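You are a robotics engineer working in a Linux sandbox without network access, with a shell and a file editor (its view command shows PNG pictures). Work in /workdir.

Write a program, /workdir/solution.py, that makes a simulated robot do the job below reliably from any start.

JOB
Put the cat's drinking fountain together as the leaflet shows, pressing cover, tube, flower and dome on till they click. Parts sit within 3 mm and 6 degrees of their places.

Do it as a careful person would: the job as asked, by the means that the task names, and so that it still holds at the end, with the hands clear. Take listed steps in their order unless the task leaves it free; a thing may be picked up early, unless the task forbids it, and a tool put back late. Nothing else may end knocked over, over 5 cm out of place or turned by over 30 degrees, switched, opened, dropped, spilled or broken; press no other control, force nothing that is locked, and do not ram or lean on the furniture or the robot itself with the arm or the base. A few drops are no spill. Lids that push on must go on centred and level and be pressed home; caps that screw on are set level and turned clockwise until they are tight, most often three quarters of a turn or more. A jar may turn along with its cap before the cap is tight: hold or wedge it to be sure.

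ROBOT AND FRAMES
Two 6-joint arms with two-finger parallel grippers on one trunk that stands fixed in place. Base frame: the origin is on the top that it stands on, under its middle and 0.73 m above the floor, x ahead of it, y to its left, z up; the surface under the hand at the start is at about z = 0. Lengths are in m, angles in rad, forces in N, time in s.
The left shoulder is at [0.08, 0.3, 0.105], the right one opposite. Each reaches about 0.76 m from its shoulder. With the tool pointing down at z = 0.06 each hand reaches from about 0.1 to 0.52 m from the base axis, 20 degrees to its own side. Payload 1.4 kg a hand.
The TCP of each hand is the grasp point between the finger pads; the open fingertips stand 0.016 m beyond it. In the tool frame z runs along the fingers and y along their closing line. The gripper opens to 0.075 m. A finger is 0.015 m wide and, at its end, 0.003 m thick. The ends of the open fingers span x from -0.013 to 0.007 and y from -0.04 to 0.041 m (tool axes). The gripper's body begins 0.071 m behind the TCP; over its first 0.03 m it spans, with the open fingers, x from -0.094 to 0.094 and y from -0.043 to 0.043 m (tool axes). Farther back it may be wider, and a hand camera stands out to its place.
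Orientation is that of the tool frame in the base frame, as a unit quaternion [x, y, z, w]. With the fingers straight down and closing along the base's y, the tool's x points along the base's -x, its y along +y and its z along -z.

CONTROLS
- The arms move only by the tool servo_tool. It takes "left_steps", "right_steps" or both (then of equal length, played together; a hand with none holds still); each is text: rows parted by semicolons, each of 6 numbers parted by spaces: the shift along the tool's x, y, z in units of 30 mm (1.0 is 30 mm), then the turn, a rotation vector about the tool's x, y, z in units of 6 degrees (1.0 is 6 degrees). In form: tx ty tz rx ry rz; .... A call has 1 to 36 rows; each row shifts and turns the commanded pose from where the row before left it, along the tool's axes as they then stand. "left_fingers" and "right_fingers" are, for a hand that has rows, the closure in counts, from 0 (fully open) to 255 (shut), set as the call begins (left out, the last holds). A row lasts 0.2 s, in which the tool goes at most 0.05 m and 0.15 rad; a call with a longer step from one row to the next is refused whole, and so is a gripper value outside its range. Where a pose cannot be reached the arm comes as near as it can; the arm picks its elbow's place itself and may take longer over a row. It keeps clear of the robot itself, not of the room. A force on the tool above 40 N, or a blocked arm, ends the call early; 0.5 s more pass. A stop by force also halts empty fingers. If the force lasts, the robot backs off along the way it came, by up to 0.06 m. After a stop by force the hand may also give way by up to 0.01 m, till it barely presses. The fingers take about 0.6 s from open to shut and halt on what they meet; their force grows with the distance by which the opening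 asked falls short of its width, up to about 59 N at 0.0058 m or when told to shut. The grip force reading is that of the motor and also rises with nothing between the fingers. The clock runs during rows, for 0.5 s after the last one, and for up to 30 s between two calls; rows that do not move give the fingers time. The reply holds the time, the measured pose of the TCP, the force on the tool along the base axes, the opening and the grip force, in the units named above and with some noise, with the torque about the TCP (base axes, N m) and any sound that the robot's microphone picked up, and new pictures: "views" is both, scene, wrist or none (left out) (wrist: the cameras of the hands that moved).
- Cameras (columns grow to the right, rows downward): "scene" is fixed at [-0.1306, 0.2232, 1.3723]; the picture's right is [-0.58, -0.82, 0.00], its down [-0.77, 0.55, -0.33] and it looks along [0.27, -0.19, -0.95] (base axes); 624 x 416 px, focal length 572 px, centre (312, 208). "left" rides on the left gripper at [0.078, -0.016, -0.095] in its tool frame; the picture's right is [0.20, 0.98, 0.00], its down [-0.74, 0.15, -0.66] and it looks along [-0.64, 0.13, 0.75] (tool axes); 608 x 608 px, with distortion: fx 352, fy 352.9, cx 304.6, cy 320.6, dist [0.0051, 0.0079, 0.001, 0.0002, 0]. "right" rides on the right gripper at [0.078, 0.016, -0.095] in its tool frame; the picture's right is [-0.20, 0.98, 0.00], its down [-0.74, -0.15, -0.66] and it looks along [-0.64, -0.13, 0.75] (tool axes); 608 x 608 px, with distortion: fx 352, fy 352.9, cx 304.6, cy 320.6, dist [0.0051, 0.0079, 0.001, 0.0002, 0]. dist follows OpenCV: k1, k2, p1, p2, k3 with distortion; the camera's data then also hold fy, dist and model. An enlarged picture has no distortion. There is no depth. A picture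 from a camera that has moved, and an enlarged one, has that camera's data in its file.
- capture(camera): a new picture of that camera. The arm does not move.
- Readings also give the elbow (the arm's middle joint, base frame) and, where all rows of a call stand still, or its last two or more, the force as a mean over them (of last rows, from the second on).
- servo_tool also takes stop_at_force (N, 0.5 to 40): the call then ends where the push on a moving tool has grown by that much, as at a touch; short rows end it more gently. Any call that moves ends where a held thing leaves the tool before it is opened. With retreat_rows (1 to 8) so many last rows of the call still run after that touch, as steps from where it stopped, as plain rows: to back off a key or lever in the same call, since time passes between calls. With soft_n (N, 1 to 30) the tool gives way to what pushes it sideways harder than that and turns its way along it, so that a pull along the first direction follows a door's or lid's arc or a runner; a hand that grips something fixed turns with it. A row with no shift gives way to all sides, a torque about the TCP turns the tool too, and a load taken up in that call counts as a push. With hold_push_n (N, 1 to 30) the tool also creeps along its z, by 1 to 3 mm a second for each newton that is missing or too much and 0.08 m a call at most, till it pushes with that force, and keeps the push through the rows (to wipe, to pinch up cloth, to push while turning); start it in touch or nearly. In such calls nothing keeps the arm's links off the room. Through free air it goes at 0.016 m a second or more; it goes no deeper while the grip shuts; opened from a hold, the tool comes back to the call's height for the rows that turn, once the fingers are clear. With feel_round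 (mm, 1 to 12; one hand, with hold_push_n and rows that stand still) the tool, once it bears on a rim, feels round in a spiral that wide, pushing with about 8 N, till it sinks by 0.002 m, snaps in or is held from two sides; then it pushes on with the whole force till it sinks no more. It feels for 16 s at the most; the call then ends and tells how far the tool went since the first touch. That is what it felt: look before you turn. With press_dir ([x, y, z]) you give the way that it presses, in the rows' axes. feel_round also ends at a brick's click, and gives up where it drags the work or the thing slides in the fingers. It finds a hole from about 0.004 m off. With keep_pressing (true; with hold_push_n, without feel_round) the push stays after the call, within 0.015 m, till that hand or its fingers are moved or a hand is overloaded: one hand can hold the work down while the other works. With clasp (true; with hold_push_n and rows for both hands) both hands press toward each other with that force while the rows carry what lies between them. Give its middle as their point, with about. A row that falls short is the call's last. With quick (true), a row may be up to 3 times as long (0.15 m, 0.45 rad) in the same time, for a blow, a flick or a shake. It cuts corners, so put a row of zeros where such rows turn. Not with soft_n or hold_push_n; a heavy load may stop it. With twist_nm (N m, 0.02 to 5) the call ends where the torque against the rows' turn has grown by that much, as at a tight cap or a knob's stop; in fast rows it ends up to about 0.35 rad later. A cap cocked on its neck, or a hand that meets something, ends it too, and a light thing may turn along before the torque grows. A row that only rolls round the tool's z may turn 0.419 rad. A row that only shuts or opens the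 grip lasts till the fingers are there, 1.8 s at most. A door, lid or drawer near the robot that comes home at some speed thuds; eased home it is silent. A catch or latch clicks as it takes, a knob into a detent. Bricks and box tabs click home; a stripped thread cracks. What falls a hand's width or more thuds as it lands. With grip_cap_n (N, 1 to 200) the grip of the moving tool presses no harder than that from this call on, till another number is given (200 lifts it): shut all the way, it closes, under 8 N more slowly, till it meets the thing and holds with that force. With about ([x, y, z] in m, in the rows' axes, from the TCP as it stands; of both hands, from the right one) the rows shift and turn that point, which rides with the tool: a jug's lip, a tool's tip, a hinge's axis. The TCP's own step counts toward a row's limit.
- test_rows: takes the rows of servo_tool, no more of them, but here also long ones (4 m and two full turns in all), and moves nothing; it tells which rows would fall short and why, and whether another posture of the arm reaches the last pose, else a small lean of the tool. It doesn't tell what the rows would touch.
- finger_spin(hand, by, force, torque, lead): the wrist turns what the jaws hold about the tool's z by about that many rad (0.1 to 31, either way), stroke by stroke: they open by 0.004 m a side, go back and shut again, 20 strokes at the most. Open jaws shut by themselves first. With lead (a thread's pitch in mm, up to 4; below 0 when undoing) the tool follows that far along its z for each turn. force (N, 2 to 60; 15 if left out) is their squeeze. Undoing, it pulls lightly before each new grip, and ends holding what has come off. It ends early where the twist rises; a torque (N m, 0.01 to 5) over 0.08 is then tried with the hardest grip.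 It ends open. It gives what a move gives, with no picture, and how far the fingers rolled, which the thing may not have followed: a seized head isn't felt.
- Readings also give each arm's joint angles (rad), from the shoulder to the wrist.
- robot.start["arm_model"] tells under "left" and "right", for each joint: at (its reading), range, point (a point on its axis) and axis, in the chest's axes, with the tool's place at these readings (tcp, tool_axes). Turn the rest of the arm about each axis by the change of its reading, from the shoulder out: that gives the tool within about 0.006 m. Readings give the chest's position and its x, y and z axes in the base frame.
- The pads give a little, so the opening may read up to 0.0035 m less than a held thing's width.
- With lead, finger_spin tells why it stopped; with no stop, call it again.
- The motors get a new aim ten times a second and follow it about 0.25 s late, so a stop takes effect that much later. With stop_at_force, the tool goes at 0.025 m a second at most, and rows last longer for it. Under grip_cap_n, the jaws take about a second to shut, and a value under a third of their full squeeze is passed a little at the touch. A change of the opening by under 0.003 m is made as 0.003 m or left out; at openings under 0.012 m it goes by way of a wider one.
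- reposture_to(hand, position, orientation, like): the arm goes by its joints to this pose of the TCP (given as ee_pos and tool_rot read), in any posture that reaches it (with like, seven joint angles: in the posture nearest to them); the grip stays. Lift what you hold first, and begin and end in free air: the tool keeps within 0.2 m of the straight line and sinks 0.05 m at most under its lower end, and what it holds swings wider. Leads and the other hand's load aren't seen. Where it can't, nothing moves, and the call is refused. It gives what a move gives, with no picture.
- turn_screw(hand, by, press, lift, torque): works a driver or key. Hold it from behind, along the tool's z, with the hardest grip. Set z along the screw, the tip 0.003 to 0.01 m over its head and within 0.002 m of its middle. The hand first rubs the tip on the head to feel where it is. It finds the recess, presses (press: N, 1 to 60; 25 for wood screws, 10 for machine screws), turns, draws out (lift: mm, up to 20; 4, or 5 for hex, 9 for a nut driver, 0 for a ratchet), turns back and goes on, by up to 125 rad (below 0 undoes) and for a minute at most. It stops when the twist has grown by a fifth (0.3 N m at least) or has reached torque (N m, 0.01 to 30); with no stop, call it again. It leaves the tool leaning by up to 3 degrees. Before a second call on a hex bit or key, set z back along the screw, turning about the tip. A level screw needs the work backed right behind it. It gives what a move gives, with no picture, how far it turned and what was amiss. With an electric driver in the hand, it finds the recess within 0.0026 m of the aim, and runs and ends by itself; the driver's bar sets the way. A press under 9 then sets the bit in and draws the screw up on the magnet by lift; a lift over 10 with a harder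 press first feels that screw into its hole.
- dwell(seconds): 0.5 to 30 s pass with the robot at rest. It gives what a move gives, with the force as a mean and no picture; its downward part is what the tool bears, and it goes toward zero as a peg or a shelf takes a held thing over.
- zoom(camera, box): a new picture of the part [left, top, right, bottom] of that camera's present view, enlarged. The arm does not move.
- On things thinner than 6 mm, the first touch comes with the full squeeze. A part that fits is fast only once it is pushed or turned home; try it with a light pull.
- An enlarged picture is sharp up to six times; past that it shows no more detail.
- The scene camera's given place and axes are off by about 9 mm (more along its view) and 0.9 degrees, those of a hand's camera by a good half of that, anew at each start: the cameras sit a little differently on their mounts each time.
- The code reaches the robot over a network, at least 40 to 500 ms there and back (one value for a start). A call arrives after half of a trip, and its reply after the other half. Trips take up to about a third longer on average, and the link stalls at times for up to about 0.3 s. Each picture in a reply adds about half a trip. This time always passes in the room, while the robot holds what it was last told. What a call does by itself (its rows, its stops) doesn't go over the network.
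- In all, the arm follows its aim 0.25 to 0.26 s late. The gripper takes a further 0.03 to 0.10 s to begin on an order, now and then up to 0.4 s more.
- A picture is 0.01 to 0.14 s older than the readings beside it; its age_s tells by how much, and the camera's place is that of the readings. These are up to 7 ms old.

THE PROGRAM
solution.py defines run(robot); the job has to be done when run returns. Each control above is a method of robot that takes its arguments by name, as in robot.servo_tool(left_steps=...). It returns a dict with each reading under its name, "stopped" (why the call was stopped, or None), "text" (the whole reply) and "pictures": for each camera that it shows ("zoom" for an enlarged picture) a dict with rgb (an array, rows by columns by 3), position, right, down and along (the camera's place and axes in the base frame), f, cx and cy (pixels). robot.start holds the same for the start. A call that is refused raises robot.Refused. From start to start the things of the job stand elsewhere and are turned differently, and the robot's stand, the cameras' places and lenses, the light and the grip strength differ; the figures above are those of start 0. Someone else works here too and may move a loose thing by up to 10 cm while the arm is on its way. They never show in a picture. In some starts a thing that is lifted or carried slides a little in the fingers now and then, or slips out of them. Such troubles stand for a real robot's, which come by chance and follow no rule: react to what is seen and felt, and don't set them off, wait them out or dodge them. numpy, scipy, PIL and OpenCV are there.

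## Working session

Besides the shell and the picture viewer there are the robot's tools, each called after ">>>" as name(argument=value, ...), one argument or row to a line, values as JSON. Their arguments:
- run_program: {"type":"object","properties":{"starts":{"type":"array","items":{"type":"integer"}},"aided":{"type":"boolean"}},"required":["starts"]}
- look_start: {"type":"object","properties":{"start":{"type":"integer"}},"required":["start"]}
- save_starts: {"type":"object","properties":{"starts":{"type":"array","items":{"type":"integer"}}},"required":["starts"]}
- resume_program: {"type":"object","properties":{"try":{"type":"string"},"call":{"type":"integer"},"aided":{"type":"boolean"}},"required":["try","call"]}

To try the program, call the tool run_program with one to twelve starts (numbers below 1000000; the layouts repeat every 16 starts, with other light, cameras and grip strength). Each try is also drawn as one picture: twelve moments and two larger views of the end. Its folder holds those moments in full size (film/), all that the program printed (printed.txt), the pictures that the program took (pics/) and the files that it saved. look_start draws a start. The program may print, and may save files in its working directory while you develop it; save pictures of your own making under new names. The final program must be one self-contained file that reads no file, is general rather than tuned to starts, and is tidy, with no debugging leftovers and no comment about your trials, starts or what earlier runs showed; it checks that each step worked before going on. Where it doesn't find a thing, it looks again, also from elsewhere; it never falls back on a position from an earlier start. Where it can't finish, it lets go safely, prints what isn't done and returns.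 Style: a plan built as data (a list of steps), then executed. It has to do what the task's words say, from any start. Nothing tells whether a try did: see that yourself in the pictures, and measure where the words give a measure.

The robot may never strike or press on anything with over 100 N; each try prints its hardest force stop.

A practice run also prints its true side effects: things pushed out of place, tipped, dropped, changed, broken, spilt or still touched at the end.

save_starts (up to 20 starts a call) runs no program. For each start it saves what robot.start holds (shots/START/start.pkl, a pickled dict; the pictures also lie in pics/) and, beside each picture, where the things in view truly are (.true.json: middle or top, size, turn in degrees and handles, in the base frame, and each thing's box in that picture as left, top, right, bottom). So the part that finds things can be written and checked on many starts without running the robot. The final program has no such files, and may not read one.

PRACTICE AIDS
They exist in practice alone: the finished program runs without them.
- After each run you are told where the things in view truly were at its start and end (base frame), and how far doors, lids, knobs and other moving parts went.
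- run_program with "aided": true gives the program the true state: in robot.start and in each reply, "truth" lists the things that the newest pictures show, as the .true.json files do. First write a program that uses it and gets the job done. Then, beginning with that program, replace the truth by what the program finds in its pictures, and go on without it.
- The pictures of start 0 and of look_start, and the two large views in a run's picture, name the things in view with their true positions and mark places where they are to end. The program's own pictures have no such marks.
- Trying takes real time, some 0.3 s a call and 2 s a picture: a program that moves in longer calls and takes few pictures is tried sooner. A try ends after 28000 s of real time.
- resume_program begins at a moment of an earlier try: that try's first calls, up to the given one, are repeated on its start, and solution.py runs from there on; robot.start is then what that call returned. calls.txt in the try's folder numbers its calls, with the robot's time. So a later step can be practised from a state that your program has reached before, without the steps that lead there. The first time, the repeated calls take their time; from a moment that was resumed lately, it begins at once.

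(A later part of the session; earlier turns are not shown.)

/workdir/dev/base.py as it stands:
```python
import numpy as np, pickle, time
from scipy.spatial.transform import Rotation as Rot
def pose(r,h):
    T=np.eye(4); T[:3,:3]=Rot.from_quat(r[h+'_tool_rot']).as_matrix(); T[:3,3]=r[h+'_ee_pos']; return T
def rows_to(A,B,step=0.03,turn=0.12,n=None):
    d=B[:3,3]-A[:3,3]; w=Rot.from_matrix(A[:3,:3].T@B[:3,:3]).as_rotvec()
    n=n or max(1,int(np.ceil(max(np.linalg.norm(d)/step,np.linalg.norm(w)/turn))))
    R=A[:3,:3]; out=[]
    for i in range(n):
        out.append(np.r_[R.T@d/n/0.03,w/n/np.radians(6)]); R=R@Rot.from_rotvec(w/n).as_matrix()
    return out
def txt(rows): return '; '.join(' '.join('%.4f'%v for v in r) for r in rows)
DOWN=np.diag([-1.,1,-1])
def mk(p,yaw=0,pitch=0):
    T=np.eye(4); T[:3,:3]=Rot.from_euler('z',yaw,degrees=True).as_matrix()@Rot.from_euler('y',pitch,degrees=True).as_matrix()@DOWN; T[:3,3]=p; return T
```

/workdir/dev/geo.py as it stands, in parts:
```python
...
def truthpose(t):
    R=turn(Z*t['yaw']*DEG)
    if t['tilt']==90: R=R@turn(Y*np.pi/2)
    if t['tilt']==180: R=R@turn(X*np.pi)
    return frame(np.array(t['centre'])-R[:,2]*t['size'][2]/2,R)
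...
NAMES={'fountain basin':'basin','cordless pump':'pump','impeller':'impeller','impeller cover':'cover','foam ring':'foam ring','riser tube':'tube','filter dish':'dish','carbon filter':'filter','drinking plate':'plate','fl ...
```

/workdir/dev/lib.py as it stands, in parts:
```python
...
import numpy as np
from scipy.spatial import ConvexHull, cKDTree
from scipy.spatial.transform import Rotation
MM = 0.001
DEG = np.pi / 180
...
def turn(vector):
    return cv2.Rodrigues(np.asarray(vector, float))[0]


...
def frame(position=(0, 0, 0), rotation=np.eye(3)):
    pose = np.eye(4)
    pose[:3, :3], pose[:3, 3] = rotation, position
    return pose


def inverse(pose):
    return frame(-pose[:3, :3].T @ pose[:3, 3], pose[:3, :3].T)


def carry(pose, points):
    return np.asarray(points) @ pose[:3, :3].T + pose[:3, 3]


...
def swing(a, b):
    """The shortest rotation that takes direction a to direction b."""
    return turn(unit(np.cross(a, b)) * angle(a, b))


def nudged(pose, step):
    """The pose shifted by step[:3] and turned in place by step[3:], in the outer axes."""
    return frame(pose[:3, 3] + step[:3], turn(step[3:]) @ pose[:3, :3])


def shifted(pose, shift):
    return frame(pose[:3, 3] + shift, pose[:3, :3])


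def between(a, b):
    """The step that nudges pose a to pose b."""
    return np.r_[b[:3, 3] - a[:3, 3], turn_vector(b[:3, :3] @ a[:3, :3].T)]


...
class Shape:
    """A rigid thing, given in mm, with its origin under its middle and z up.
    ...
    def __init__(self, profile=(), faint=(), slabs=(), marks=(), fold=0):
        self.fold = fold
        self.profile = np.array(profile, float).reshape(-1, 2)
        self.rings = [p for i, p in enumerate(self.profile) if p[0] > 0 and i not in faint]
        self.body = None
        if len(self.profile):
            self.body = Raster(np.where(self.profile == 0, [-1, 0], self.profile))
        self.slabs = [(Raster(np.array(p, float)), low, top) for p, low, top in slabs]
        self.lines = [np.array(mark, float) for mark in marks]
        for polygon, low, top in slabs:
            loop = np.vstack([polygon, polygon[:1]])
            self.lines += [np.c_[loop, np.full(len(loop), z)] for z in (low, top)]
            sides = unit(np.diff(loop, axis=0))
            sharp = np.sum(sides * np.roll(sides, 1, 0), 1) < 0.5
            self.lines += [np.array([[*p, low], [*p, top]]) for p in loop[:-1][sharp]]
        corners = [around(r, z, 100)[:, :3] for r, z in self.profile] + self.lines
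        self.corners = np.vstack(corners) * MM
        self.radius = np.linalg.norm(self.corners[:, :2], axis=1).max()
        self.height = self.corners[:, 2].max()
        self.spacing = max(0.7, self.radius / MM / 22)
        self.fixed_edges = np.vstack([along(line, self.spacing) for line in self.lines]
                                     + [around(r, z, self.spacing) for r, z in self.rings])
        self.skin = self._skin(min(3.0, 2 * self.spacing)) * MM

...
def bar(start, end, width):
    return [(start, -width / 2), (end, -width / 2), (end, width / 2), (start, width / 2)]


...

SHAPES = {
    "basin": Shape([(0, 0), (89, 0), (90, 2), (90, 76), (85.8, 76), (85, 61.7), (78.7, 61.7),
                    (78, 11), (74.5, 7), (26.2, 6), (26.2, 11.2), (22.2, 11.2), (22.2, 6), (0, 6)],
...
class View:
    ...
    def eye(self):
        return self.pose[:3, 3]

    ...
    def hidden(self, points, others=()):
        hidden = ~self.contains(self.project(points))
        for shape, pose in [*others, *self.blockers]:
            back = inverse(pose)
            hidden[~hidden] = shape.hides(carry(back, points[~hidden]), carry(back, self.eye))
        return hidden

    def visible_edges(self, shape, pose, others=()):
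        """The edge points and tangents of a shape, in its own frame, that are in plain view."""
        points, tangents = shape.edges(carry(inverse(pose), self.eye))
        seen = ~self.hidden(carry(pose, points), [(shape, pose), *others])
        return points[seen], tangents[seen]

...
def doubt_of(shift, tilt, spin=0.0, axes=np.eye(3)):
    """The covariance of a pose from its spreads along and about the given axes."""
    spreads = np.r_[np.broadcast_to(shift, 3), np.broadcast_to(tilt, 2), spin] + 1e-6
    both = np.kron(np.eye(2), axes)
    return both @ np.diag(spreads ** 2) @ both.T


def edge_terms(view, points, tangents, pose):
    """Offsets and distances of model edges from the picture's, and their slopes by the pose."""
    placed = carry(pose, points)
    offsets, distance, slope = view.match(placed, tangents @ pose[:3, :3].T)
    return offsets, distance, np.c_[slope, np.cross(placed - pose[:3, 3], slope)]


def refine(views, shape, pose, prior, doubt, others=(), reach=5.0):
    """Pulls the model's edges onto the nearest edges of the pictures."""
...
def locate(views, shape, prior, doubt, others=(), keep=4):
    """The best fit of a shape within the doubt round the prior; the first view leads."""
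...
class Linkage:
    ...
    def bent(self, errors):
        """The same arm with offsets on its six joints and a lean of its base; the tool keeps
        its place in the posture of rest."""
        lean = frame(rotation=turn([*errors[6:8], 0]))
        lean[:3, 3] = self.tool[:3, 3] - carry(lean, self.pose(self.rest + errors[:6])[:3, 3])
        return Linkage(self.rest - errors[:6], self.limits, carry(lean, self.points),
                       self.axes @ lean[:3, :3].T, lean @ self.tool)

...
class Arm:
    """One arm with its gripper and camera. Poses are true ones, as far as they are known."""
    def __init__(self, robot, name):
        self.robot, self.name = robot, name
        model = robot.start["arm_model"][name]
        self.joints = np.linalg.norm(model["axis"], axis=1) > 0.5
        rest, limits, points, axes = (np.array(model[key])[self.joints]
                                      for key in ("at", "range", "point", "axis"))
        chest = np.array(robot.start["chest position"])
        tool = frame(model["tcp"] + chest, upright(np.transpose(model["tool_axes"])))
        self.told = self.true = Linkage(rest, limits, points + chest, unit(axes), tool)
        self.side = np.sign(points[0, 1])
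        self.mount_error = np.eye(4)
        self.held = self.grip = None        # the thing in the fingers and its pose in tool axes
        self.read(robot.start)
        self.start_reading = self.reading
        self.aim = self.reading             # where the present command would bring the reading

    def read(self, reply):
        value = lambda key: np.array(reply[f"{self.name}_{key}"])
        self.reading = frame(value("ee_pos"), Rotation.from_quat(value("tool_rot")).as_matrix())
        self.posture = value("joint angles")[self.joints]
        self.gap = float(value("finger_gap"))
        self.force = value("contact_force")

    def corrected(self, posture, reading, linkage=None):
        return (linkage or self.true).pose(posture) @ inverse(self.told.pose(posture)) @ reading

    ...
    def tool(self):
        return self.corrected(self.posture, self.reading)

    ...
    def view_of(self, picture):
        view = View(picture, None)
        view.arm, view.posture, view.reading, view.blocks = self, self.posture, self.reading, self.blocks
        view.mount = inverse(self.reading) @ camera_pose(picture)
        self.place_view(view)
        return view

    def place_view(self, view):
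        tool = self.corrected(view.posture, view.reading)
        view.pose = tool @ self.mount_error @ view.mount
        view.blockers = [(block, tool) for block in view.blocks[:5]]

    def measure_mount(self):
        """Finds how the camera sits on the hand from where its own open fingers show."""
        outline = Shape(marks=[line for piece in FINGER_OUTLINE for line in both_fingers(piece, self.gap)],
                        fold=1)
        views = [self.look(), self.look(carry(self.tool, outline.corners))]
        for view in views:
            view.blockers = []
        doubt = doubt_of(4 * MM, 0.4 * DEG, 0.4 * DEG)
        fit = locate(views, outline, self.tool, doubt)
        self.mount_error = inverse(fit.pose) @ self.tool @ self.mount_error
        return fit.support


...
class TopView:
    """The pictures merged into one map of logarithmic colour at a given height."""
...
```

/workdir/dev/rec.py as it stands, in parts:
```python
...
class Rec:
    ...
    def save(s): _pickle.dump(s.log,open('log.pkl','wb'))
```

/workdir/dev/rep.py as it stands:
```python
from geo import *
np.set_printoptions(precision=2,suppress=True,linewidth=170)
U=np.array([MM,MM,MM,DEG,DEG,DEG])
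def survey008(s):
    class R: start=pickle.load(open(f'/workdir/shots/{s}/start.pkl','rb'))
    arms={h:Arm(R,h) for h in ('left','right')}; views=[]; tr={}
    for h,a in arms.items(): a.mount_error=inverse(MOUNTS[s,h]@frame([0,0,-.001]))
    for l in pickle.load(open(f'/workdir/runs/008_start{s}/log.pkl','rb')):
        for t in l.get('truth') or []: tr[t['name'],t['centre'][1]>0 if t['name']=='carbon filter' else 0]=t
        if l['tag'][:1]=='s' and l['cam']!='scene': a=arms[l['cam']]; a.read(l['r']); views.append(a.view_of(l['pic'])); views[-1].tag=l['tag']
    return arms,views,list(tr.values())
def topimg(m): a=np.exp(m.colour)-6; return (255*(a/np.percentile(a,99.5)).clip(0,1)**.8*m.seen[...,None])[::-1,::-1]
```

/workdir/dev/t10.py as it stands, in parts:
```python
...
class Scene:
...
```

>>> run_program(
  starts=[2,7,10,11,12],
  aided=true,
)

```text
start 2: the program ran to its end; ended at 112 s after 76 calls; force stops 0; side effects: none; picture: runs/011_start2/film.png
truly, at the start (base frame, m): cordless pump middle [0.034, 0.127, 0.015], turned 12.0 degrees; impeller middle [0.255, 0.052, 0.021], turned -116.0 degrees; foam ring middle [0.222, -0.15, 0.019], turned -90.0 degrees; filter dish middle [0.456, 0.25, 0.022], turned -49.0 degrees; carbon filter middle [0.205, 0.331, 0.019], turned 77.0 degrees; carbon filter middle [0.202, -0.358, 0.019], turned -30.0 degrees; drinking plate middle [0.4, -0.225, 0.021], turned -90.0 degrees; impeller cover middle [0.222, -0.015, 0.021], turned -90.0 degrees; riser tube middle [0.142, -0.179, 0.008], turned -162.0 degrees; flower spout middle [0.124, 0.075, 0.013], turned 28.0 degrees; flower dome middle [0.336, -0.383, 0.018], turned 122.0 degrees; fountain leaflet middle [0.639, -0.169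, 0.133], turned -92.0 degrees; fountain basin middle [0.375, -0.015, 0.047], turned -90.0 degrees; drying board middle [0.33, -0.015, 0.012], turned -90.0 degrees; linen napkin middle [0.568, -0.602, 0.131], its own corners [[0.735, -0.441, 0.132], [0.431, -0.437, 0.134], [0.413, -0.744, 0.131], [0.718, -0.749, 0.131]], 100% lying open
truly, at the end (base frame, m): cordless pump middle [0.034, 0.127, 0.015], turned 12.0 degrees; impeller middle [0.255, 0.052, 0.021], turned -116.0 degrees; foam ring middle [0.222, -0.15, 0.019], turned -90.0 degrees; filter dish middle [0.456, 0.25, 0.022], turned -49.0 degrees; carbon filter middle [0.205, 0.331, 0.019], turned 77.0 degrees; carbon filter middle [0.202, -0.358, 0.019], turned -30.0 degrees; drinking plate middle [0.4, -0.225, 0.021], turned -90.0 degrees; impeller cover middle [0.222, -0.015, 0.021], turned -90.0 degrees; riser tube middle [0.142, -0.179, 0.008], turned -162.0 degrees; flower spout middle [0.124, 0.075, 0.013], turned 28.0 degrees; flower dome middle [0.336, -0.383, 0.018], turned 122.0 degrees; fountain basin middle [0.375, -0.015, 0.047], turned -90.0 degrees; drying board middle [0.33, -0.015, 0.012], turned -90.0 degrees; fountain leaflet middle [0.639, -0.169, 0.133], turned -92.0 degrees; linen napkin middle [0.568, -0.602, 0.131], its own corners [[0.735, -0.441, 0.132], [0.431, -0.437, 0.134], [0.413, -0.744, 0.131], [0.718, -0.749, 0.131]], 100% lying open
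left 0.91
right 0.96

start 7: the program ran to its end; ended at 125 s after 76 calls; force stops 0; side effects: none; picture: runs/011_start7/film.png
truly, at the start (base frame, m): cordless pump middle [0.222, 0.11, 0.024], turned -90.0 degrees; impeller middle [0.113, 0.12, 0.012], turned 50.0 degrees; foam ring middle [0.21, -0.201, 0.019], turned 113.0 degrees; filter dish middle [0.466, 0.216, 0.022], turned -25.0 degrees; carbon filter middle [0.216, 0.31, 0.019], turned 101.0 degrees; carbon filter middle [0.207, -0.328, 0.019], turned 61.0 degrees; drinking plate middle [0.4, -0.225, 0.021], turned -90.0 degrees; riser tube middle [0.251, -0.078, 0.017], turned -65.0 degrees; flower spout middle [0.156, 0.202, 0.019], turned -161.0 degrees; flower dome middle [0.367, -0.363, 0.018], turned -180.0 degrees; fountain leaflet middle [0.63, -0.128, 0.133], turned -89.0 degrees; fountain basin middle [0.375, -0.015, 0.047], turned -90.0 degrees; drying board middle [0.33, -0.015, 0.012], turned -90.0 degrees; linen napkin middle [0.568, -0.602, 0.131], its own corners [[0.735, -0.441, 0.132], [0.431, -0.437, 0.134], [0.413, -0.744, 0.131], [0.718, -0.749, 0.131]], 100% lying open
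truly, at the end (base frame, m): cordless pump middle [0.222, 0.11, 0.024], turned -90.0 degrees; impeller middle [0.113, 0.12, 0.012], turned 50.0 degrees; foam ring middle [0.21, -0.201, 0.019], turned 113.0 degrees; filter dish middle [0.466, 0.216, 0.022], turned -25.0 degrees; carbon filter middle [0.216, 0.31, 0.019], turned 101.0 degrees; carbon filter middle [0.207, -0.328, 0.019], turned 61.0 degrees; drinking plate middle [0.4, -0.225, 0.021], turned -90.0 degrees; riser tube middle [0.251, -0.078, 0.017], turned -65.0 degrees; flower spout middle [0.156, 0.202, 0.019], turned -161.0 degrees; flower dome middle [0.367, -0.363, 0.018], turned -180.0 degrees; fountain basin middle [0.375, -0.015, 0.047], turned -90.0 degrees; drying board middle [0.33, -0.015, 0.012], turned -90.0 degrees; fountain leaflet middle [0.63, -0.128, 0.133], turned -89.0 degrees; linen napkin middle [0.568, -0.602, 0.131], its own corners [[0.735, -0.441, 0.132], [0.431, -0.437, 0.134], [0.413, -0.744, 0.131], [0.718, -0.749, 0.131]], 100% lying open
left 0.93
right 0.95

start 10: the program ran to its end; ended at 101 s after 76 calls; force stops 0; side effects: none; picture: runs/011_start10/film.png
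truly, at the start (base frame, m): cordless pump middle [0.355, 0.346, 0.024], turned -73.0 degrees; impeller middle [0.17, 0.122, 0.021], turned -68.0 degrees; foam ring middle [0.23, -0.159, 0.019], turned -114.0 degrees; filter dish middle [0.398, 0.19, 0.022], turned -90.0 degrees; carbon filter middle [0.243, 0.307, 0.019], turned 90.0 degrees; carbon filter middle [0.3, -0.374, 0.019], turned -90.0 degrees; drinking plate middle [0.4, -0.225, 0.021], turned -90.0 degrees; impeller cover middle [0.25, -0.054, 0.021], turned 149.0 degrees; riser tube middle [0.136, -0.109, 0.008], turned -31.0 degrees; flower dome middle [0.165, -0.39, 0.014], turned 15.0 degrees; fountain basin middle [0.375, -0.015, 0.047], turned -90.0 degrees; drying board middle [0.33, -0.015, 0.012], turned -90.0 degrees; fountain leaflet middle [0.664, -0.116, 0.133], turned -80.0 degrees; linen napkin middle [0.568, -0.602, 0.131], its own corners [[0.735, -0.441, 0.132], [0.431, -0.437, 0.134], [0.413, -0.744, 0.131], [0.718, -0.749, 0.131]], 100% lying open
truly, at the end (base frame, m): cordless pump middle [0.355, 0.346, 0.024], turned -73.0 degrees; impeller middle [0.17, 0.122, 0.021], turned -68.0 degrees; foam ring middle [0.23, -0.159, 0.019], turned -114.0 degrees; filter dish middle [0.398, 0.19, 0.022], turned -90.0 degrees; carbon filter middle [0.243, 0.307, 0.019], turned 90.0 degrees; carbon filter middle [0.3, -0.374, 0.019], turned -90.0 degrees; drinking plate middle [0.4, -0.225, 0.021], turned -90.0 degrees; impeller cover middle [0.25, -0.054, 0.021], turned 149.0 degrees; riser tube middle [0.136, -0.109, 0.008], turned -31.0 degrees; flower dome middle [0.165, -0.39, 0.014], turned 15.0 degrees; fountain basin middle [0.375, -0.015, 0.047], turned -90.0 degrees;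 drying board middle [0.33, -0.015, 0.012], turned -90.0 degrees; linen napkin middle [0.568, -0.602, 0.131], its own corners [[0.735, -0.441, 0.132], [0.431, -0.437, 0.134], [0.413, -0.744, 0.131], [0.718, -0.749, 0.131]], 100% lying open; fountain leaflet middle [0.664, -0.116, 0.133], turned -80.0 degrees
left 0.94
right 0.97

start 11: the program ran to its end; ended at 116 s after 76 calls; force stops 0; side effects: none; picture: runs/011_start11/film.png
truly, at the start (base frame, m): cordless pump middle [0.188, -0.135, 0.024], turned 122.0 degrees; impeller middle [0.167, -0.193, 0.021], turned -40.0 degrees; foam ring middle [0.226, -0.033, 0.019], turned -39.0 degrees; filter dish middle [0.461, 0.259, 0.022], turned 115.0 degrees; carbon filter middle [0.243, 0.357, 0.019], turned 90.0 degrees; carbon filter middle [0.243, -0.287, 0.019], turned -90.0 degrees; drinking plate middle [0.4, -0.175, 0.021], turned -90.0 degrees; impeller cover middle [0.182, 0.073, 0.021], turned -47.0 degrees; riser tube middle [0.151, -0.102, 0.014], turned -60.0 degrees; flower spout middle [0.249, 0.26, 0.022], turned -8.0 degrees; flower dome middle [0.223, -0.209, 0.018], turned -149.0 degrees; fountain basin middle [0.375, 0.035, 0.047], turned -90.0 degrees; drying board middle [0.33, 0.035, 0.012], turned -90.0 degrees; fountain leaflet middle [0.642, -0.106, 0.133], turned -86.0 degrees; linen napkin middle [0.568, -0.552, 0.131], its own corners [[0.735, -0.391, 0.132], [0.431, -0.387, 0.134], [0.413, -0.694, 0.131], [0.718, -0.699, 0.131]], 100% lying open
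truly, at the end (base frame, m): cordless pump middle [0.188, -0.135, 0.024], turned 122.0 degrees; impeller middle [0.167, -0.193, 0.021], turned -40.0 degrees; foam ring middle [0.226, -0.033, 0.019], turned -39.0 degrees; filter dish middle [0.461, 0.259, 0.022], turned 115.0 degrees; carbon filter middle [0.243, 0.357, 0.019], turned 90.0 degrees; carbon filter middle [0.243, -0.287, 0.019], turned -90.0 degrees; drinking plate middle [0.4, -0.175, 0.021], turned -90.0 degrees; impeller cover middle [0.182, 0.073, 0.021], turned -47.0 degrees; riser tube middle [0.151, -0.102, 0.014], turned -60.0 degrees; flower spout middle [0.249, 0.26, 0.022], turned -8.0 degrees; flower dome middle [0.223, -0.209, 0.018], turned -149.0 degrees; fountain basin middle [0.375, 0.035, 0.047], turned -90.0 degrees; drying board middle [0.33, 0.035, 0.012], turned -90.0 degrees; linen napkin middle [0.568, -0.552, 0.131], its own corners [[0.735, -0.391, 0.132], [0.431, -0.387, 0.134], [0.413, -0.694, 0.131], [0.718, -0.699, 0.131]], 100% lying open; fountain leaflet middle [0.642, -0.106, 0.133], turned -86.0 degrees
left 0.97
right 0.94

start 12: the program ran to its end; ended at 90 s after 76 calls; force stops 0; side effects: none; picture: runs/011_start12/film.png
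truly, at the start (base frame, m): cordless pump middle [0.181, 0.048, 0.024], turned -53.0 degrees; impeller middle [0.108, 0.162, 0.012], turned -45.0 degrees; foam ring middle [0.196, -0.137, 0.019], turned 9.0 degrees; filter dish middle [0.5, 0.186, 0.021], turned -172.0 degrees; carbon filter middle [0.243, 0.307, 0.019], turned 90.0 degrees; carbon filter middle [0.243, -0.337, 0.019], turned -90.0 degrees; drinking plate middle [0.4, -0.225, 0.021], turned -90.0 degrees; impeller cover middle [0.187, -0.028, 0.021], turned -168.0 degrees; riser tube middle [0.21, -0.223, 0.017], turned -60.0 degrees; flower spout middle [0.305, 0.195, 0.022], turned -111.0 degrees; flower dome middle [0.093, -0.107, 0.009], turned -24.0 degrees; fountain leaflet middle [0.633, -0.16, 0.133], turned -90.0 degrees; fountain basin middle [0.375, -0.015, 0.047], turned -90.0 degrees; drying board middle [0.33, -0.015, 0.012], turned -90.0 degrees; linen napkin middle [0.568, -0.602, 0.131], its own corners [[0.735, -0.441, 0.132], [0.431, -0.437, 0.134], [0.413, -0.744, 0.131], [0.718, -0.749, 0.131]], 100% lying open
truly, at the end (base frame, m): cordless pump middle [0.181, 0.048, 0.024], turned -53.0 degrees; impeller middle [0.108, 0.162, 0.012], turned -45.0 degrees; foam ring middle [0.196, -0.137, 0.019], turned 9.0 degrees; filter dish middle [0.5, 0.186, 0.021], turned -172.0 degrees; carbon filter middle [0.243, 0.307, 0.019], turned 90.0 degrees; carbon filter middle [0.243, -0.337, 0.019], turned -90.0 degrees; drinking plate middle [0.4, -0.225, 0.021], turned -90.0 degrees; impeller cover middle [0.187, -0.028, 0.021], turned -168.0 degrees; riser tube middle [0.21, -0.223, 0.017], turned -60.0 degrees; flower spout middle [0.305, 0.195, 0.022], turned -111.0 degrees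; flower dome middle [0.093, -0.107, 0.009], turned -24.0 degrees; fountain basin middle [0.375, -0.015, 0.047], turned -90.0 degrees; drying board middle [0.33, -0.015, 0.012], turned -90.0 degrees; fountain leaflet middle [0.633, -0.16, 0.133], turned -90.0 degrees; linen napkin middle [0.568, -0.602, 0.131], its own corners [[0.735, -0.441, 0.132], [0.431, -0.437, 0.134], [0.413, -0.744, 0.131], [0.718, -0.749, 0.131]], 100% lying open
left 0.94
right 0.97
```

```bash
cd /workdir; python - <<'E'
s=open('src/15_parts.py').read()
s=s.replace('''SHAPES = {
''','''BOARD_TOP = 9 * MM

SHAPES = {
    "board": Shape(slabs=[(bar(-165, 165, 740), 0, 9)], fold=2),
    "holder": Shape([(5.3, 0), (13, 0), (13, 8), (6.3, 8), (5.3, 7)], faint=(0, 4)),
    "peg": Shape([(0, 0), (4.3, 0), (4.3, 12.5), (3.5, 14), (0, 14)], faint=(2,)),
''')
open('src/15_parts.py','w').write(s)
s=open('src/10_shape.py').read()
s=s.replace("self.spacing = max(0.7, self.radius / MM / 22)","self.spacing = np.clip(self.radius / MM / 22, 0.7, 6)")
open('src/10_shape.py','w').write(s)
s=open('src/30_arm.py').read()
s=s.replace('''        lean[:3, 3] = self.tool[:3, 3] - carry(lean, self.pose(self.rest + errors[:6])[:3, 3])
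''','''        lean[:3, 3] = self.tool[:3, 3] - carry(lean, self.pose(self.rest + errors[:6])[:3, 3])
        lean[:3, 3] += errors[8:11]
''').replace('''"""The same arm with offsets on its six joints and a lean of its base; the tool keeps
        its place in the posture of rest."""''','''"""The same arm with offsets on its six joints, a lean of its base (two angles) and a
        shift of the tool in the posture of rest."""''')
open('src/30_arm.py','w').write(s)
E
cat >> src/40_find.py <<'E'

    def candidates(self, kind, taken, count):
        """The most likely poses of a thing on the map, away from the cells marked as taken."""
        feature = np.where(self.seen, self.colour @ LOOKS[kind].tint, 0).astype(np.float32)
        seen = self.seen.astype(np.float32)
        scores, options = [], footprints(kind)
        for _, inner, outer in options:
            total = lambda image, mask: cv2.filter2D(image, -1, mask, borderType=cv2.BORDER_CONSTANT)
            cover = [total(seen, mask) + 1e-3 for mask in (inner, outer)]
            means = [total(feature, mask) / share for mask, share in zip((inner, outer), cover)]
            spread = sum(total(feature ** 2, mask) / share - mean ** 2
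                         for mask, share, mean in zip((inner, outer), cover, means))
            score = (means[0] - means[1]) / np.sqrt(np.maximum(spread, 0) + 0.03)
            scores.append(score * np.minimum(*cover) * (total(taken, inner) < 0.35))
        score, option = np.max(scores, 0), np.argmax(scores, 0)
        peaks = np.argwhere((score == cv2.dilate(score, np.ones((9, 9)))) & (score > 0.25))
        peaks = peaks[np.argsort(-score[tuple(peaks.T)])[:count]]
        return [shifted(options[option[i, j]][0], [*(self.LOW + np.array([i, j]) * self.CELL), 0])
                for i, j in peaks]

    def covered(self, things):
        """The cells of the map that lie under the given things."""
        cells = np.zeros(self.seen.shape, np.float32)
        for shape, pose in things:
            places = np.round((carry(pose, shape.skin)[:, :2] - self.LOW) / self.CELL).astype(int)
            cells[tuple(np.clip(places, 0, np.array(cells.shape) - 1).T)] = 1
        return cv2.dilate(cells, np.ones((3, 3)))


@dataclass
class Looks:
    tint: tuple             # the mix of logarithmic red, green and blue in which it stands out
    leans: tuple = (0,)     # the angles, from upright, at which it can come to rest


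BRIGHT, DARK = (0, 0, 1), (0, -1, 0)
LOOKS = {
    "board": Looks((-1, 0, 1)),
    "basin": Looks((-3, 3, 0)),
    "plate": Looks(BRIGHT),
    "dish": Looks(BRIGHT),
    "filter": Looks((0, -1.5, 0)),
    "pump": Looks(DARK, (0, 90, 180)),
    "foam ring": Looks((-0.6, -0.6, 1.2), (0, 90)),
    "dome": Looks((0, 1, -1), (0, 180)),
    "flower": Looks(BRIGHT, (0, 180)),
    "tube": Looks(BRIGHT, (0, 90)),
    "cover": Looks(BRIGHT, (0, 90, 180)),
    "holder": Looks(BRIGHT),
    "impeller": Looks(BRIGHT, (0, 105, 180)),
    "peg": Looks(BRIGHT),
}


@lru_cache(None)
def footprints(kind):
    """For each way that a thing can lie: its pose, and masks of its inside and surroundings."""
    shape, options = SHAPES[kind], []
    for lean in LOOKS[kind].leans:
        fold = shape.fold if lean in (0, 180) else 1
        spins = np.arange(0, 360 / fold, 15) if fold and kind not in ("board", "dish") else [0]
        for spin in spins:
            pose = frame(rotation=turn(spin * DEG * Z) @ turn(lean * DEG * Y))
            skin = carry(pose, shape.skin)
            pose[:3, 3] = -(skin.min(0) + skin.max(0)) / 2 * [1, 1, 0] - skin.min(0) * Z
            cells = np.round(carry(pose, shape.skin)[:, :2] / TopView.CELL).astype(int)
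            half = np.abs(cells).max(0) + 8
            mask = np.zeros(2 * half + 1, np.uint8)
            mask[tuple((cells + half).T)] = 1
            mask = cv2.morphologyEx(mask, cv2.MORPH_CLOSE, np.ones((3, 3)))
            apart = cv2.distanceTransform(1 - mask, cv2.DIST_L2, 3)
            inner, outer = cv2.erode(mask, np.ones((2, 2))), (apart > 1.5) & (apart < 6)
            options.append((pose, *((m / m.sum()).astype(np.float32) for m in (inner, outer))))
    return options


def best_views(views, shape, pose, count, others=()):
    """The views that show most of a thing, and from close by."""
    points = carry(pose, shape.corners[::3])
    merits = [np.mean(~view.hidden(points, others)) ** 3 * view.f / np.linalg.norm(view.eye - pose[:3, 3])
              for view in views]
    return [views[k] for k in np.argsort(merits)[::-1][:count] if merits[k] > 0.25 * max(merits) > 0]


def spin_doubt(shape):
    return 0.0 if shape.fold == 0 else 8 * DEG


def fix_spin(view, shape, pose, others=()):
    """The pose turned about its own axis so that its edges suit the picture best."""
    if shape.fold < 2:
        return pose
    poses = [pose @ frame(rotation=turn(spin * DEG * Z)) for spin in np.arange(0, 360 / shape.fold, 4)]
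    edges = [view.visible_edges(shape, option, others) for option in poses]
    return poses[int(np.argmax([np.sum(np.exp(-edge_terms(view, *seen, option)[1] ** 2 / 8))
                                if len(seen[0]) else 0 for seen, option in zip(edges, poses)]))]


def calibrate(arms, sightings):
    """Fits the errors of both arms to what they saw of things that stand level.

    sightings: for each thing its shape, the height that it stands at, and (view, fit) pairs."""
    spreads = np.r_[np.array([0.7, 0.7, 0.7, 2.5, 2, 2, 0.5, 1]) * DEG, [1 * MM] * 6, [0.25 * DEG] * 3]
    views = list({view for _, _, pairs in sightings for view, _ in pairs})
    starts = [frame([*pairs[0][1].pose[:2, 3], level], swing(pairs[0][1].pose[:3, 2], Z)
                    @ pairs[0][1].pose[:3, :3]) for _, level, pairs in sightings]
    terms = []
    for index, (shape, _, pairs) in enumerate(sightings):
        for view, fit in pairs:
            doubt = fit.doubt + doubt_of(0.7 * MM, 0.2 * DEG, 0.2 * DEG if shape.fold else 10)
            terms.append((index, view, inverse(view.pose) @ fit.pose,
                          np.linalg.cholesky(np.linalg.inv(doubt)).T))

    def unpack(values):
        errors = dict(zip(arms, values[:34].reshape(2, -1) * spreads))
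        return ({arm: arm.told.bent(errors[arm]) for arm in arms},
                {arm: nudged(arm.finger_mount, errors[arm][11:]) for arm in arms})

    def misfit(values):
        linkages, mounts = unpack(values)
        cameras = {view: view.arm.corrected(view.posture, view.reading, linkages[view.arm])
                   @ mounts[view.arm] @ view.mount for view in views}
        steps = values[34:].reshape(-1, 4) * [30 * MM, 30 * MM, 0.7 * MM, 10 * DEG]
        poses = [nudged(start, np.r_[step[:3], 0, 0, step[3]]) for start, step in zip(starts, steps)]
        return np.concatenate([values] + [weight @ between(cameras[view] @ seen, poses[index])
                                          for index, view, seen, weight in terms])

    result = least_squares(misfit, np.zeros(34 + 4 * len(sightings)), loss="soft_l1", f_scale=2,
                           max_nfev=12)
    for arm, linkage, mount in zip(arms, *(part.values() for part in unpack(result.x))):
        arm.true, arm.mount_error = linkage, mount
E
sed -i 's/^from scipy.spatial import Conv/from scipy.optimize import least_squares\nfrom scipy.spatial import Conv/' src/00_head.py
python - <<'E'
s=open('/workdir/src/30_arm.py').read()
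s=s.replace("self.mount_error = np.eye(4)","self.mount_error = self.finger_mount = np.eye(4)")
s=s.replace("self.mount_error = inverse(fit.pose) @ self.tool @ self.mount_error","self.mount_error = self.finger_mount = inverse(fit.pose) @ self.tool @ self.mount_error")
open('/workdir/src/30_arm.py','w').write(s)
E
cat src/*.py > dev/lib.py; cd dev; cat >> rep.py <<'E'
import glob
class Replay:
    def __init__(s,log): s.log=log; s.i=1; s.start=log[0][2]
    def __getattr__(s,name):
        def call(**kw):
            while s.log[s.i][0]!=name: s.i+=1
            s.i+=1; return s.log[s.i-1][2]
        return call
def survey(path):
    log=pickle.load(open(path+'/log.pkl','rb')); R=Replay(log); arms={h:Arm(R,h) for h in ('left','right')}; views=[]; tr={}
    i=1
    while i<len(log):
        name,kw,r=log[i]
        for t in r.get('truth') or []: tr[t['name'],t['centre'][1]>0 if t['name']=='carbon filter' else 0]=t
        if name=='servo_tool':
            for a in arms.values(): a.read(r)
        if name=='capture':
            a=arms[kw['camera']]
            if i+1<len(log) and log[i+1][0]=='zoom': R.i=i; a.measure_mount(); i+=1
            else: views.append(a.view_of(r['pictures'][a.name]))
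        i+=1
    return arms,views,list(tr.values())
SURV={int(p.split('start')[1]):p for p in glob.glob('/workdir/runs/01[01]_start*')}
NAMES['drying board']='board'
def tpose(t): return frame([*t['centre'][:2],0]) if t['name']=='drying board' else truthpose(t)
E
cat > t14.py <<'E'
from rep import *
ims=[]
for s in sorted(SURV):
    arms,views,tr=survey(SURV[s]); t=time.time(); m=TopView(views,0.085)
    T={NAMES[t['name']]:tpose(t) for t in tr if t['name'] in NAMES}
    c=m.candidates('basin',m.covered([]),3); print(s,[p[:2,3]*1000 for p in c],T['basin'][:2,3])
    sh=SHAPES['basin']; P0=shifted(c[0],Z*BOARD_TOP); pairs=[]
    for v in views:
        if np.mean(~v.hidden(carry(P0,sh.corners)))>0.55:
            f=locate([v],sh,P0,doubt_of([.014,.014,.008],2.5*DEG)); pairs.append((v,f))
    print('  ',[(v.arm.name[0],round(f.support,2)) for v,f in pairs])
    calibrate(list(arms.values()),[(sh,BOARD_TOP,[p for p in pairs if p[1].support>0.45])])
    for v in views: v.arm.place_view(v)
    print('  t',time.time()-t)
    for k in ('board','dish','plate','filter','basin'):
        E=[]
        for v in best_views(views,SHAPES[k],T[k],4):
            f=locate([v],SHAPES[k],T[k],doubt_of(.004,.7*DEG,spin_doubt(SHAPES[k])/8)); E.append('%.2f'%f.support+str((between(T[k],f.pose)/U)[:5].round(1)))
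        print('   ',k,*E)
    ims.append(topimg(TopView(views,0.025)))
a=np.vstack([np.hstack(ims[:3]),np.hstack(ims[3:])]); Image.fromarray(a.astype(np.uint8)).save('../pics/a.png')
E
python t14.py
```

```text
0 [array([290., 256.]), array([378., -14.]), array([284., 218.])] [ 0.38 -0.01]
   [('l', 0.05), ('l', 0.05), ('l', 0.11), ('l', 0.16), ('l', 0.07), ('r', 0.16)]Traceback (most recent call last):
  File "/workdir/dev/t14.py", line 12, in <module>
    calibrate(list(arms.values()),[(sh,BOARD_TOP,[p for p in pairs if p[1].support>0.45])])
    ~~~~~~~~~^^^^^^^^^^^^^^^^^^^^^^^^^^^^^^^^^^^^^^^^^^^^^^^^^^^^^^^^^^^^^^^^^^^^^^^^^^^^^^
  File "/workdir/dev/lib.py", line 886, in calibrate
    starts = [frame([*pairs[0][1].pose[:2, 3], level], swing(pairs[0][1].pose[:3, 2], Z)
                      ~~~~~^^^
IndexError: list index out of range
```

```bash
cd /workdir; sed -i 's/"basin": Looks((-3, 3, 0))/"basin": Looks((-2.5, 5, -2.5))/' src/40_find.py; cat src/*.py > dev/lib.py; cd dev; python t14.py
```

```text
0 [array([374., -10.]), array([202., 234.]), array([ 56., -82.])] [ 0.38 -0.01]
   [('l', 0.74), ('l', 0.75), ('l', 0.71), ('l', 0.75), ('l', 0.71), ('r', 0.51), ('r', 0.69), ('r', 0.54), ('r', 0.68), ('r', 0.54)]
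  t 1.7709052562713623
    board 0.87[-3.   1.7 -0.9  0.5 -0.5] 0.86[-8.7  0.3  1.   0.6  0.1]
    dish 0.80[-1.1  4.  -1.1  0.5  0.4] 0.84[3.1 2.2 0.2 0.  0.2] 0.83[-1.5 -0.6 -0.7 -0.1  0.3] 0.81[-2.6  3.7 -1.1  0.3  0.6]
    plate 0.93[-2.5 -5.3  1.1  0.3 -0.3] 0.79[ 5.3 -2.9  0.6 -0.1 -0.6] 0.92[-4.  -4.3  0.9  0.3 -0. ] 0.92[-5.1  3.4  0.5  0.7 -0.1]
    filter 0.69[-5.3  0.2 -0.1  0.4 -0.1] 0.56[-4.9 -3.4 -3.4  0.5 -0.2] 0.55[ 4.6 -3.9 -2.3  1.1  1.4] 0.52[-1.8  5.4  3.1  0.3  1.5]
    basin 0.64[ 1.8 -0.8  1.4  0.8 -0.1] 0.73[ 2.2 -1.3 -0.1  0.2 -0. ] 0.68[ 1.4 -2.9  1.1  0.7 -0.6] 0.75[ 3.  -2.3 -0.2 -0.3 -0.1]
2 [array([372., -18.]), array([318., 366.]), array([ -4., 144.])] [ 0.38 -0.01]
   [('l', 0.73), ('l', 0.72), ('l', 0.68), ('l', 0.72), ('l', 0.69), ('r', 0.7), ('r', 0.71), ('r', 0.66), ('r', 0.7), ('r', 0.71)]
  t 1.5244252681732178
    board 0.77[-2.7 -0.1 -0.2 -0.1  0.4] 0.85[-3.4 -0.2 -0.4 -0.2  0.2] 0.71[-3.1 -1.5  0.2  0.1  0.2] 0.52[ 2.4 -1.1  0.5 -0.2  0.1]
    dish 0.76[-2.   3.2 -1.7  0.1  0.5] 0.80[-1.8 -1.5 -1.5 -0.3  0.4] 0.81[ 2.5  2.  -0.3 -0.1  0.3] 0.80[-0.4  1.9 -1.3  0.1  0.3]
    plate 0.91[-1.5 -4.   1.  -0.3  0.1] 0.80[ 2.5 -3.8  1.1 -0.1 -0.2] 0.93[-0.7 -4.2  0.5 -0.3 -0.1] 0.93[-1.9  0.4  0.6 -0.   0.3]
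    filter 0.74[-3.3 -1.1  2.9  0.   0.3] 0.52[-3.1 -2.2  2.8  0.6  0.1] 0.53[-1.4 -2.5  3.2  1.1  0.8] 0.54[-0.5 -5.2  1.4  0.6  1. ]
    basin 0.71[ 2.2  0.3  0.3  0.2 -0.2] 0.73[ 1.1 -0.5  0.6  0.1 -0.1] 0.70[ 1.8 -0.4 -0.1  0.3 -0.2] 0.72[ 2.5 -1.7 -0.3 -0.4 -0.2]
7 [array([366., -26.]), array([354.,  10.]), array([408., -32.])] [ 0.38 -0.01]
   [('l', 0.71), ('l', 0.73), ('l', 0.62), ('l', 0.73), ('l', 0.72), ('r', 0.72), ('r', 0.71), ('r', 0.6), ('r', 0.64), ('r', 0.72)]
  t 1.6856088638305664
    board 0.71[-1.2  0.9 -0.1 -0.3  0.3] 0.80[ 0.7  1.4  0.7 -0.2 -0.1] 0.79[-2.3  0.1 -0.5 -0.4  0. ] 0.85[-1.1 -0.   0.1 -0.1  0. ]
    dish 0.84[-1.8 -0.2 -0.7 -0.1  0.4] 0.82[-2.3  3.  -1.1  0.2  0.3] 0.79[-1.9  3.  -1.  -0.1  0.2] 0.81[ 0.6 -0.1  0.7 -0.  -0.3]
    plate 0.90[-1.8 -2.5  1.1 -0.5 -0. ] 0.94[-1.2  1.2  1.2 -0.4  0.2] 0.89[ 1.5 -2.7  1.5 -0.4 -0.1] 0.92[-0.8 -2.   1.4 -0.6 -0.2]
    filter 0.62[-2.8 -0.3  3.5  1.  -0.8] 0.67[-1.8  1.3  3.7 -0.1  0.2] 0.71[-2.9  0.9 -1.5  0.3  0.1] 0.59[-1.6 -4.1  0.9  0.5 -1.1]
    basin 0.71[ 1.1  0.7  0.  -0.  -0.2] 0.70[ 0.4  0.5  0.   0.1 -0.1] 0.74[ 1.3 -0.4 -0.2 -0.5 -0. ] 0.72[ 0.7  0.3 -0.2  0.  -0.4]
10 [array([378., -12.]), array([-44., 198.]), array([ 246., -250.])] [ 0.38 -0.01]
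   [('l', 0.72), ('l', 0.71), ('l', 0.66), ('l', 0.7), ('l', 0.66), ('r', 0.73), ('r', 0.74), ('r', 0.66), ('r', 0.73), ('r', 0.73)]
  t 1.7867634296417236
    board 0.74[-6.8 -0.1  1.1  0.2  0.6] 0.80[-7.6  0.   1.5 -0.1  1.2] 0.52[ 0.8 -2.7  0.  -0.   0.1] 0.45[ 0.7  2.6  0.8 -0.3  0.2]
    dish 0.79[-0.7 -1.7 -0.1 -0.5  0.4] 0.83[ 2.1  2.6 -0.2 -0.2  0.4] 0.83[-1.4  1.1 -0.2  0.   0.4] 0.81[-2.9  2.6 -1.3  0.1  0.7]
    plate 0.92[-3.4 -4.7 -0.  -0.2  0.4] 0.84[ 2.8 -3.6  0.6 -0.  -0. ] 0.94[-1.4 -5.2 -0.4 -0.1  0.1] 0.93[-4.2  0.9  0.4  0.2  0.5]
    filter 0.67[-1.4 -6.9  0.2  0.9  0.3] 0.79[ 3.4 -3.7  0.3  1.9 -0.2] 0.64[-2.2 -3.8 -0.2  0.3 -0.1] 0.65[-0.9 -4.1  1.4 -0.2  0.3]
    basin 0.72[-0.  -0.5  0.5  0.4 -0.3] 0.72[-0.2  0.1  0.1  0.1 -0.1] 0.70[ 0.2 -1.6  0.1 -0.4 -0.2] 0.69[ 0.3  0.6 -0.2  0.1 -0.1]
11 [array([370.,  36.]), array([  70., -116.]), array([ 448., -274.])] [0.38 0.04]
   [('l', 0.75), ('l', 0.78), ('l', 0.64), ('l', 0.65), ('l', 0.75), ('r', 0.76), ('r', 0.74), ('r', 0.54), ('r', 0.64), ('r', 0.67)]
  t 1.5629122257232666
    board 0.90[-3.1 -1.5 -1.2 -0.4  0.1] 0.93[-2.1 -1.  -2.8 -0.6  0.6]
    dish 0.82[-0.   3.   0.1  0.3 -0.1] 0.85[ 1.6  4.  -0.3  0.1  0.2] 0.81[ 2.   0.8  0.8  0.  -0.1] 0.83[ 0.3 -1.  -0.2  0.1  0.2]
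    plate 0.93[ 0.1  0.4  0.8 -0.4  0.1] 0.84[ 3.4 -4.4  0.1 -0.7 -0.3] 0.79[-0.2 -0.7  1.  -0.1 -0.1] 0.78[ 0.6 -0.3  2.9 -0.2 -0.2]
    filter 0.61[-2.4 -2.6  0.6  0.2 -0. ] 0.61[-1.  -2.7  2.  -1.6 -0.8] 0.68[ 1.8 -2.  -0.6  1.7  0.6] 0.61[ 2.  -7.1 -1.5  0.5 -0.8]
    basin 0.78[ 2.9  0.7  0.2 -0.1 -0.1] 0.72[ 2.8  1.1  0.   0.1 -0.2] 0.76[ 2.1  0.3 -0.5 -0.1  0.1] 0.65[ 2.7  0.3 -0.7  0.3  0.1]
12 [array([370., -14.]), array([ 60., -92.]), array([308., -42.])] [ 0.38 -0.01]
   [('l', 0.7), ('l', 0.73), ('l', 0.73), ('l', 0.79), ('l', 0.71), ('r', 0.7), ('r', 0.7), ('r', 0.62), ('r', 0.64), ('r', 0.69)]
  t 1.580646276473999
    board 0.91[ 1.5  2.2 -0.2  0.3  0.2] 0.96[-3.5  1.4 -1.1  0.1  0.4] 0.99[-2.   2.6 -1.5  0.2  0.3] 0.63[ 1.6  2.8  0.7 -0.1 -0.1]
    dish 0.62[ 0.1  1.  -1.   0.1  2.5] 0.56[ 0.6  3.1 -1.   0.8  1. ] 0.46[-0.3  0.1  2.5  1.2  2.2] 0.53[ 1.8  3.6 -1.9  0.3  2.8]
    plate 0.92[-3.5 -1.2 -0.5  0.2  0.4] 0.87[ 1.3 -2.6 -0.1  0.2 -0.1] 0.92[-1.9 -1.5 -0.3  0.2  0.1] 0.90[-2.1  3.3 -1.3  0.4  0.5]
    filter 0.78[-2.5  2.8 -1.4  0.3 -0.3] 0.63[-2.1  3.2  0.3 -1.5  0.7] 0.58[-1.5 -2.1 -0.1 -0.6 -0.9] 0.59[-1.9  0.1 -2.6  0.7 -0.9]
    basin 0.70[ 1.3  0.3  0.5  0.2 -0.1] 0.70[ 0.8  0.6  0.4  0.2 -0.1] 0.73[ 1.8 -0.7 -0.  -0.4 -0.1] 0.70[ 1.4  0.2 -0.3 -0.   0.2]
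```

```bash
cd /workdir/dev; cat > t16.py <<'E'
from rep import *
exec(open('t10.py').read().split('board=')[0].split('from kin import *')[1])
out=[]
for s in sorted(SURV):
    arms,views,tr=survey(SURV[s]); sh=SHAPES['basin']; items=[(SHAPES[NAMES[t['name']]],tpose(t)) for t in tr if t['name'] in NAMES and t['tilt'] in(0,90,180)]
    P0=[T for k,T in items if k is sh][0]
    pairs=[(v,locate([v],sh,P0,doubt_of([.014,.014,.008],2.5*DEG))) for v in views if np.mean(~v.hidden(carry(P0,sh.corners)))>0.55]
    calibrate(list(arms.values()),[(sh,BOARD_TOP,pairs)])
    for i,v in enumerate(views):
        v.arm.place_view(v); O=frame(v.eye); sc=Scene(items,O); f=locate([v],sc,O,doubt_of(0.004,1*DEG,1*DEG))
        f=refine([v],sc,f.pose,f.pose,doubt_of(0.02,5*DEG,5*DEG),reach=3); true=O@inverse(f.pose)@v.pose
        out.append(dict(s=s,h=v.arm.name,i=i%12,sup=f.support,true=true@inverse(v.mount)@inverse(v.arm.finger_mount),read=v.reading,q=v.posture,link=v.arm.told))
    print(s,np.array([o['sup'] for o in out[-24:]]))
pickle.dump(out,open('camtrue2.pkl','wb'))
E
python t16.py; cat > t17.py <<'E'
from rep import *
D=pickle.load(open('camtrue2.pkl','rb')); W=np.array([.5,.5,.5,.15,.15,.15])
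for mode in ('base',):
  R=[]
  for s in sorted(SURV):
    for h in ('left','right'):
        ds=[d for d in D if d['s']==s and d['h']==h]; K=ds[0]['link']; Q=np.array([d['q'] for d in ds]); N=K.pose(Q)
        def res(x):
            T=K.bent(x[:11]).pose(Q)
            return np.r_[np.ravel([between(T[i]@inverse(N[i])@d['read']@nudged(np.eye(4),x[11:]),d['true'])/U/W*(d['sup']>.5) for i,d in enumerate(ds)]),x[8:14]/0.003,x[14:]/(0.3*DEG)]
        o=least_squares(res,np.zeros(17),loss='soft_l1'); r=res(o.x)[:72].reshape(12,6)*W; R.append(r)
        print(s,h[0],o.x[:8]/DEG,o.x[8:14]/MM,o.x[14:]/DEG)
  print(np.vstack(R).std(0)); print(np.c_[np.median(R[::2],0),np.median(R[1::2],0)])
E
python t17.py
```

```text
0 [0.8  0.75 0.61 0.63 0.59 0.81 0.78 0.78 0.6  0.73 0.76 0.79 0.91 0.71 0.66 0.61 0.51 0.7  0.53 0.51 0.52 0.54 0.56 0.73]
2 [0.76 0.72 0.64 0.68 0.64 0.78 0.68 0.62 0.66 0.67 0.71 0.77 0.76 0.73 0.7  0.6  0.52 0.71 0.65 0.57 0.64 0.63 0.74 0.77]
7 [0.83 0.72 0.6  0.65 0.53 0.78 0.66 0.7  0.69 0.63 0.77 0.83 0.76 0.76 0.61 0.57 0.69 0.71 0.79 0.6  0.57 0.62 0.73 0.81]
10 [0.75 0.7  0.69 0.54 0.64 0.72 0.72 0.71 0.57 0.69 0.74 0.76 0.8  0.77 0.74 0.59 0.69 0.64 0.72 0.69 0.62 0.62 0.82 0.78]
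11 [0.82 0.8  0.75 0.72 0.74 0.76 0.79 0.79 0.7  0.76 0.76 0.82 0.92 0.77 0.76 0.73 0.63 0.94 0.7  0.71 0.65 0.71 0.83 0.83]
12 [0.67 0.71 0.72 0.67 0.6  0.71 0.74 0.75 0.63 0.67 0.68 0.78 0.9  0.69 0.68 0.68 0.56 0.79 0.48 0.59 0.61 0.62 0.67 0.84]
0 l [-0.32  1.5  -3.17  5.89 -1.57  0.05  0.04 -1.58] [ 1.86 -0.61 -0.67 -0.15 -0.2  -1.97] [ 0.14 -0.07 -0.  ]
0 r [ 0.39  0.75 -0.88  5.38  0.98 -0.12 -0.36 -1.14] [-0.1   1.27 -2.27 -0.84 -0.05 -4.41] [ 0.05 -0.24  0.01]
2 l [ 0.28  0.07 -0.83  2.63  1.03  1.45  0.1  -0.48] [ 0.58  0.39 -0.52 -0.26 -0.42 -1.92] [ 0.25 -0.22  0.01]
2 r [-0.14  0.72 -1.59  2.6  -0.8   1.69  0.04 -0.99] [-0.15  0.85  0.58 -1.23 -0.62 -0.07] [-0.07 -0.34  0.01]
7 l [ 0.57  0.6  -0.06  1.59  2.48 -1.28 -0.14 -1.12] [ 1.3  -0.39 -2.43 -0.3   0.39 -3.24] [-0.05 -0.15 -0.01]
7 r [-0.19  0.5  -0.84 -1.94 -0.7   0.27  0.16 -1.01] [-0.32 -0.69 -0.17 -1.18 -0.01 -0.22] [-0.11 -0.06 -0.01]
10 l [-0.37 -0.   -0.33  1.96 -1.47 -1.09  0.24 -0.65] [-0.52 -1.31  0.03 -1.97  0.33 -1.49] [ 0.22 -0.17 -0.01]
10 r [-0.58  0.56 -2.35  6.79 -0.82  3.14 -0.49 -0.83] [ 0.11  2.77  2.37 -1.3  -0.43  0.98] [ 0.09 -0.14  0.01]
11 l [ 0.07  0.75 -0.62  0.49  0.2   1.22 -0.03 -1.12] [-0.31 -1.74 -1.15 -1.85  1.45 -1.73] [ 0.02 -0.04 -0.02]
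11 r [ 0.39  0.46 -0.11 -0.29  1.05  3.   -0.01 -0.84] [-0.65  0.98 -0.56 -1.89 -0.25 -1.25] [-0.15 -0.21  0.  ]
12 l [ 0.15  1.2  -2.68  3.51  0.69  2.4   0.03 -1.46] [ 0.65 -0.85  1.39 -0.77  0.36  0.76] [ 0.12 -0.17 -0.01]
12 r [ 0.12  0.41 -1.04  2.16  0.63 -2.1  -0.02 -0.86] [ 0.5   0.46  0.23 -1.32  0.03 -0.9 ] [-0.08 -0.2  -0.  ]
[0.66 1.23 0.57 0.47 0.22 0.19]
[[-0.22 -0.2  -0.28 -0.14  0.07 -0.32 -0.33  0.94 -0.49 -0.15  0.05  0.17]
 [ 0.62  0.22  0.23  0.28  0.22  0.1   0.83 -0.25  0.15 -0.29  0.35 -0.13]
 [ 0.33  0.25 -0.19  0.12  0.07  0.12  0.33 -0.43 -0.4  -0.07  0.09 -0.19]
 [-0.01  0.12  0.07 -0.11 -0.08  0.16 -0.34 -0.1  -0.    0.03 -0.1  -0.19]
 [-0.29 -0.09  0.05 -0.04 -0.02 -0.08  0.05 -0.05  0.08  0.1   0.03  0.13]
 [ 0.31 -0.95  0.49  0.54  0.   -0.01 -0.33  0.43 -0.54 -0.44 -0.35  0.21]
 [ 0.3   0.7   0.12  0.08 -0.05  0.13  0.04 -1.15  0.2  -0.   -0.07 -0.06]
 [ 0.31  0.3   0.05 -0.18 -0.19  0.16  0.74 -0.34  0.17  0.12 -0.18 -0.2 ]
 [-0.16 -0.38  0.13  0.02 -0.04  0.1  -0.07  0.09  0.43 -0.06 -0.   -0.14]
 [-1.   -0.07  0.07 -0.01 -0.08 -0.28 -0.7   0.39  0.38 -0.02 -0.02  0.22]
 [-0.33 -0.24 -0.27  0.01  0.12 -0.21 -0.33 -0.   -0.13  0.02  0.09  0.16]
 [ 0.16  0.04 -0.07 -0.13 -0.13 -0.18  0.16  0.42 -0.53  0.   -0.24  0.13]]
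```

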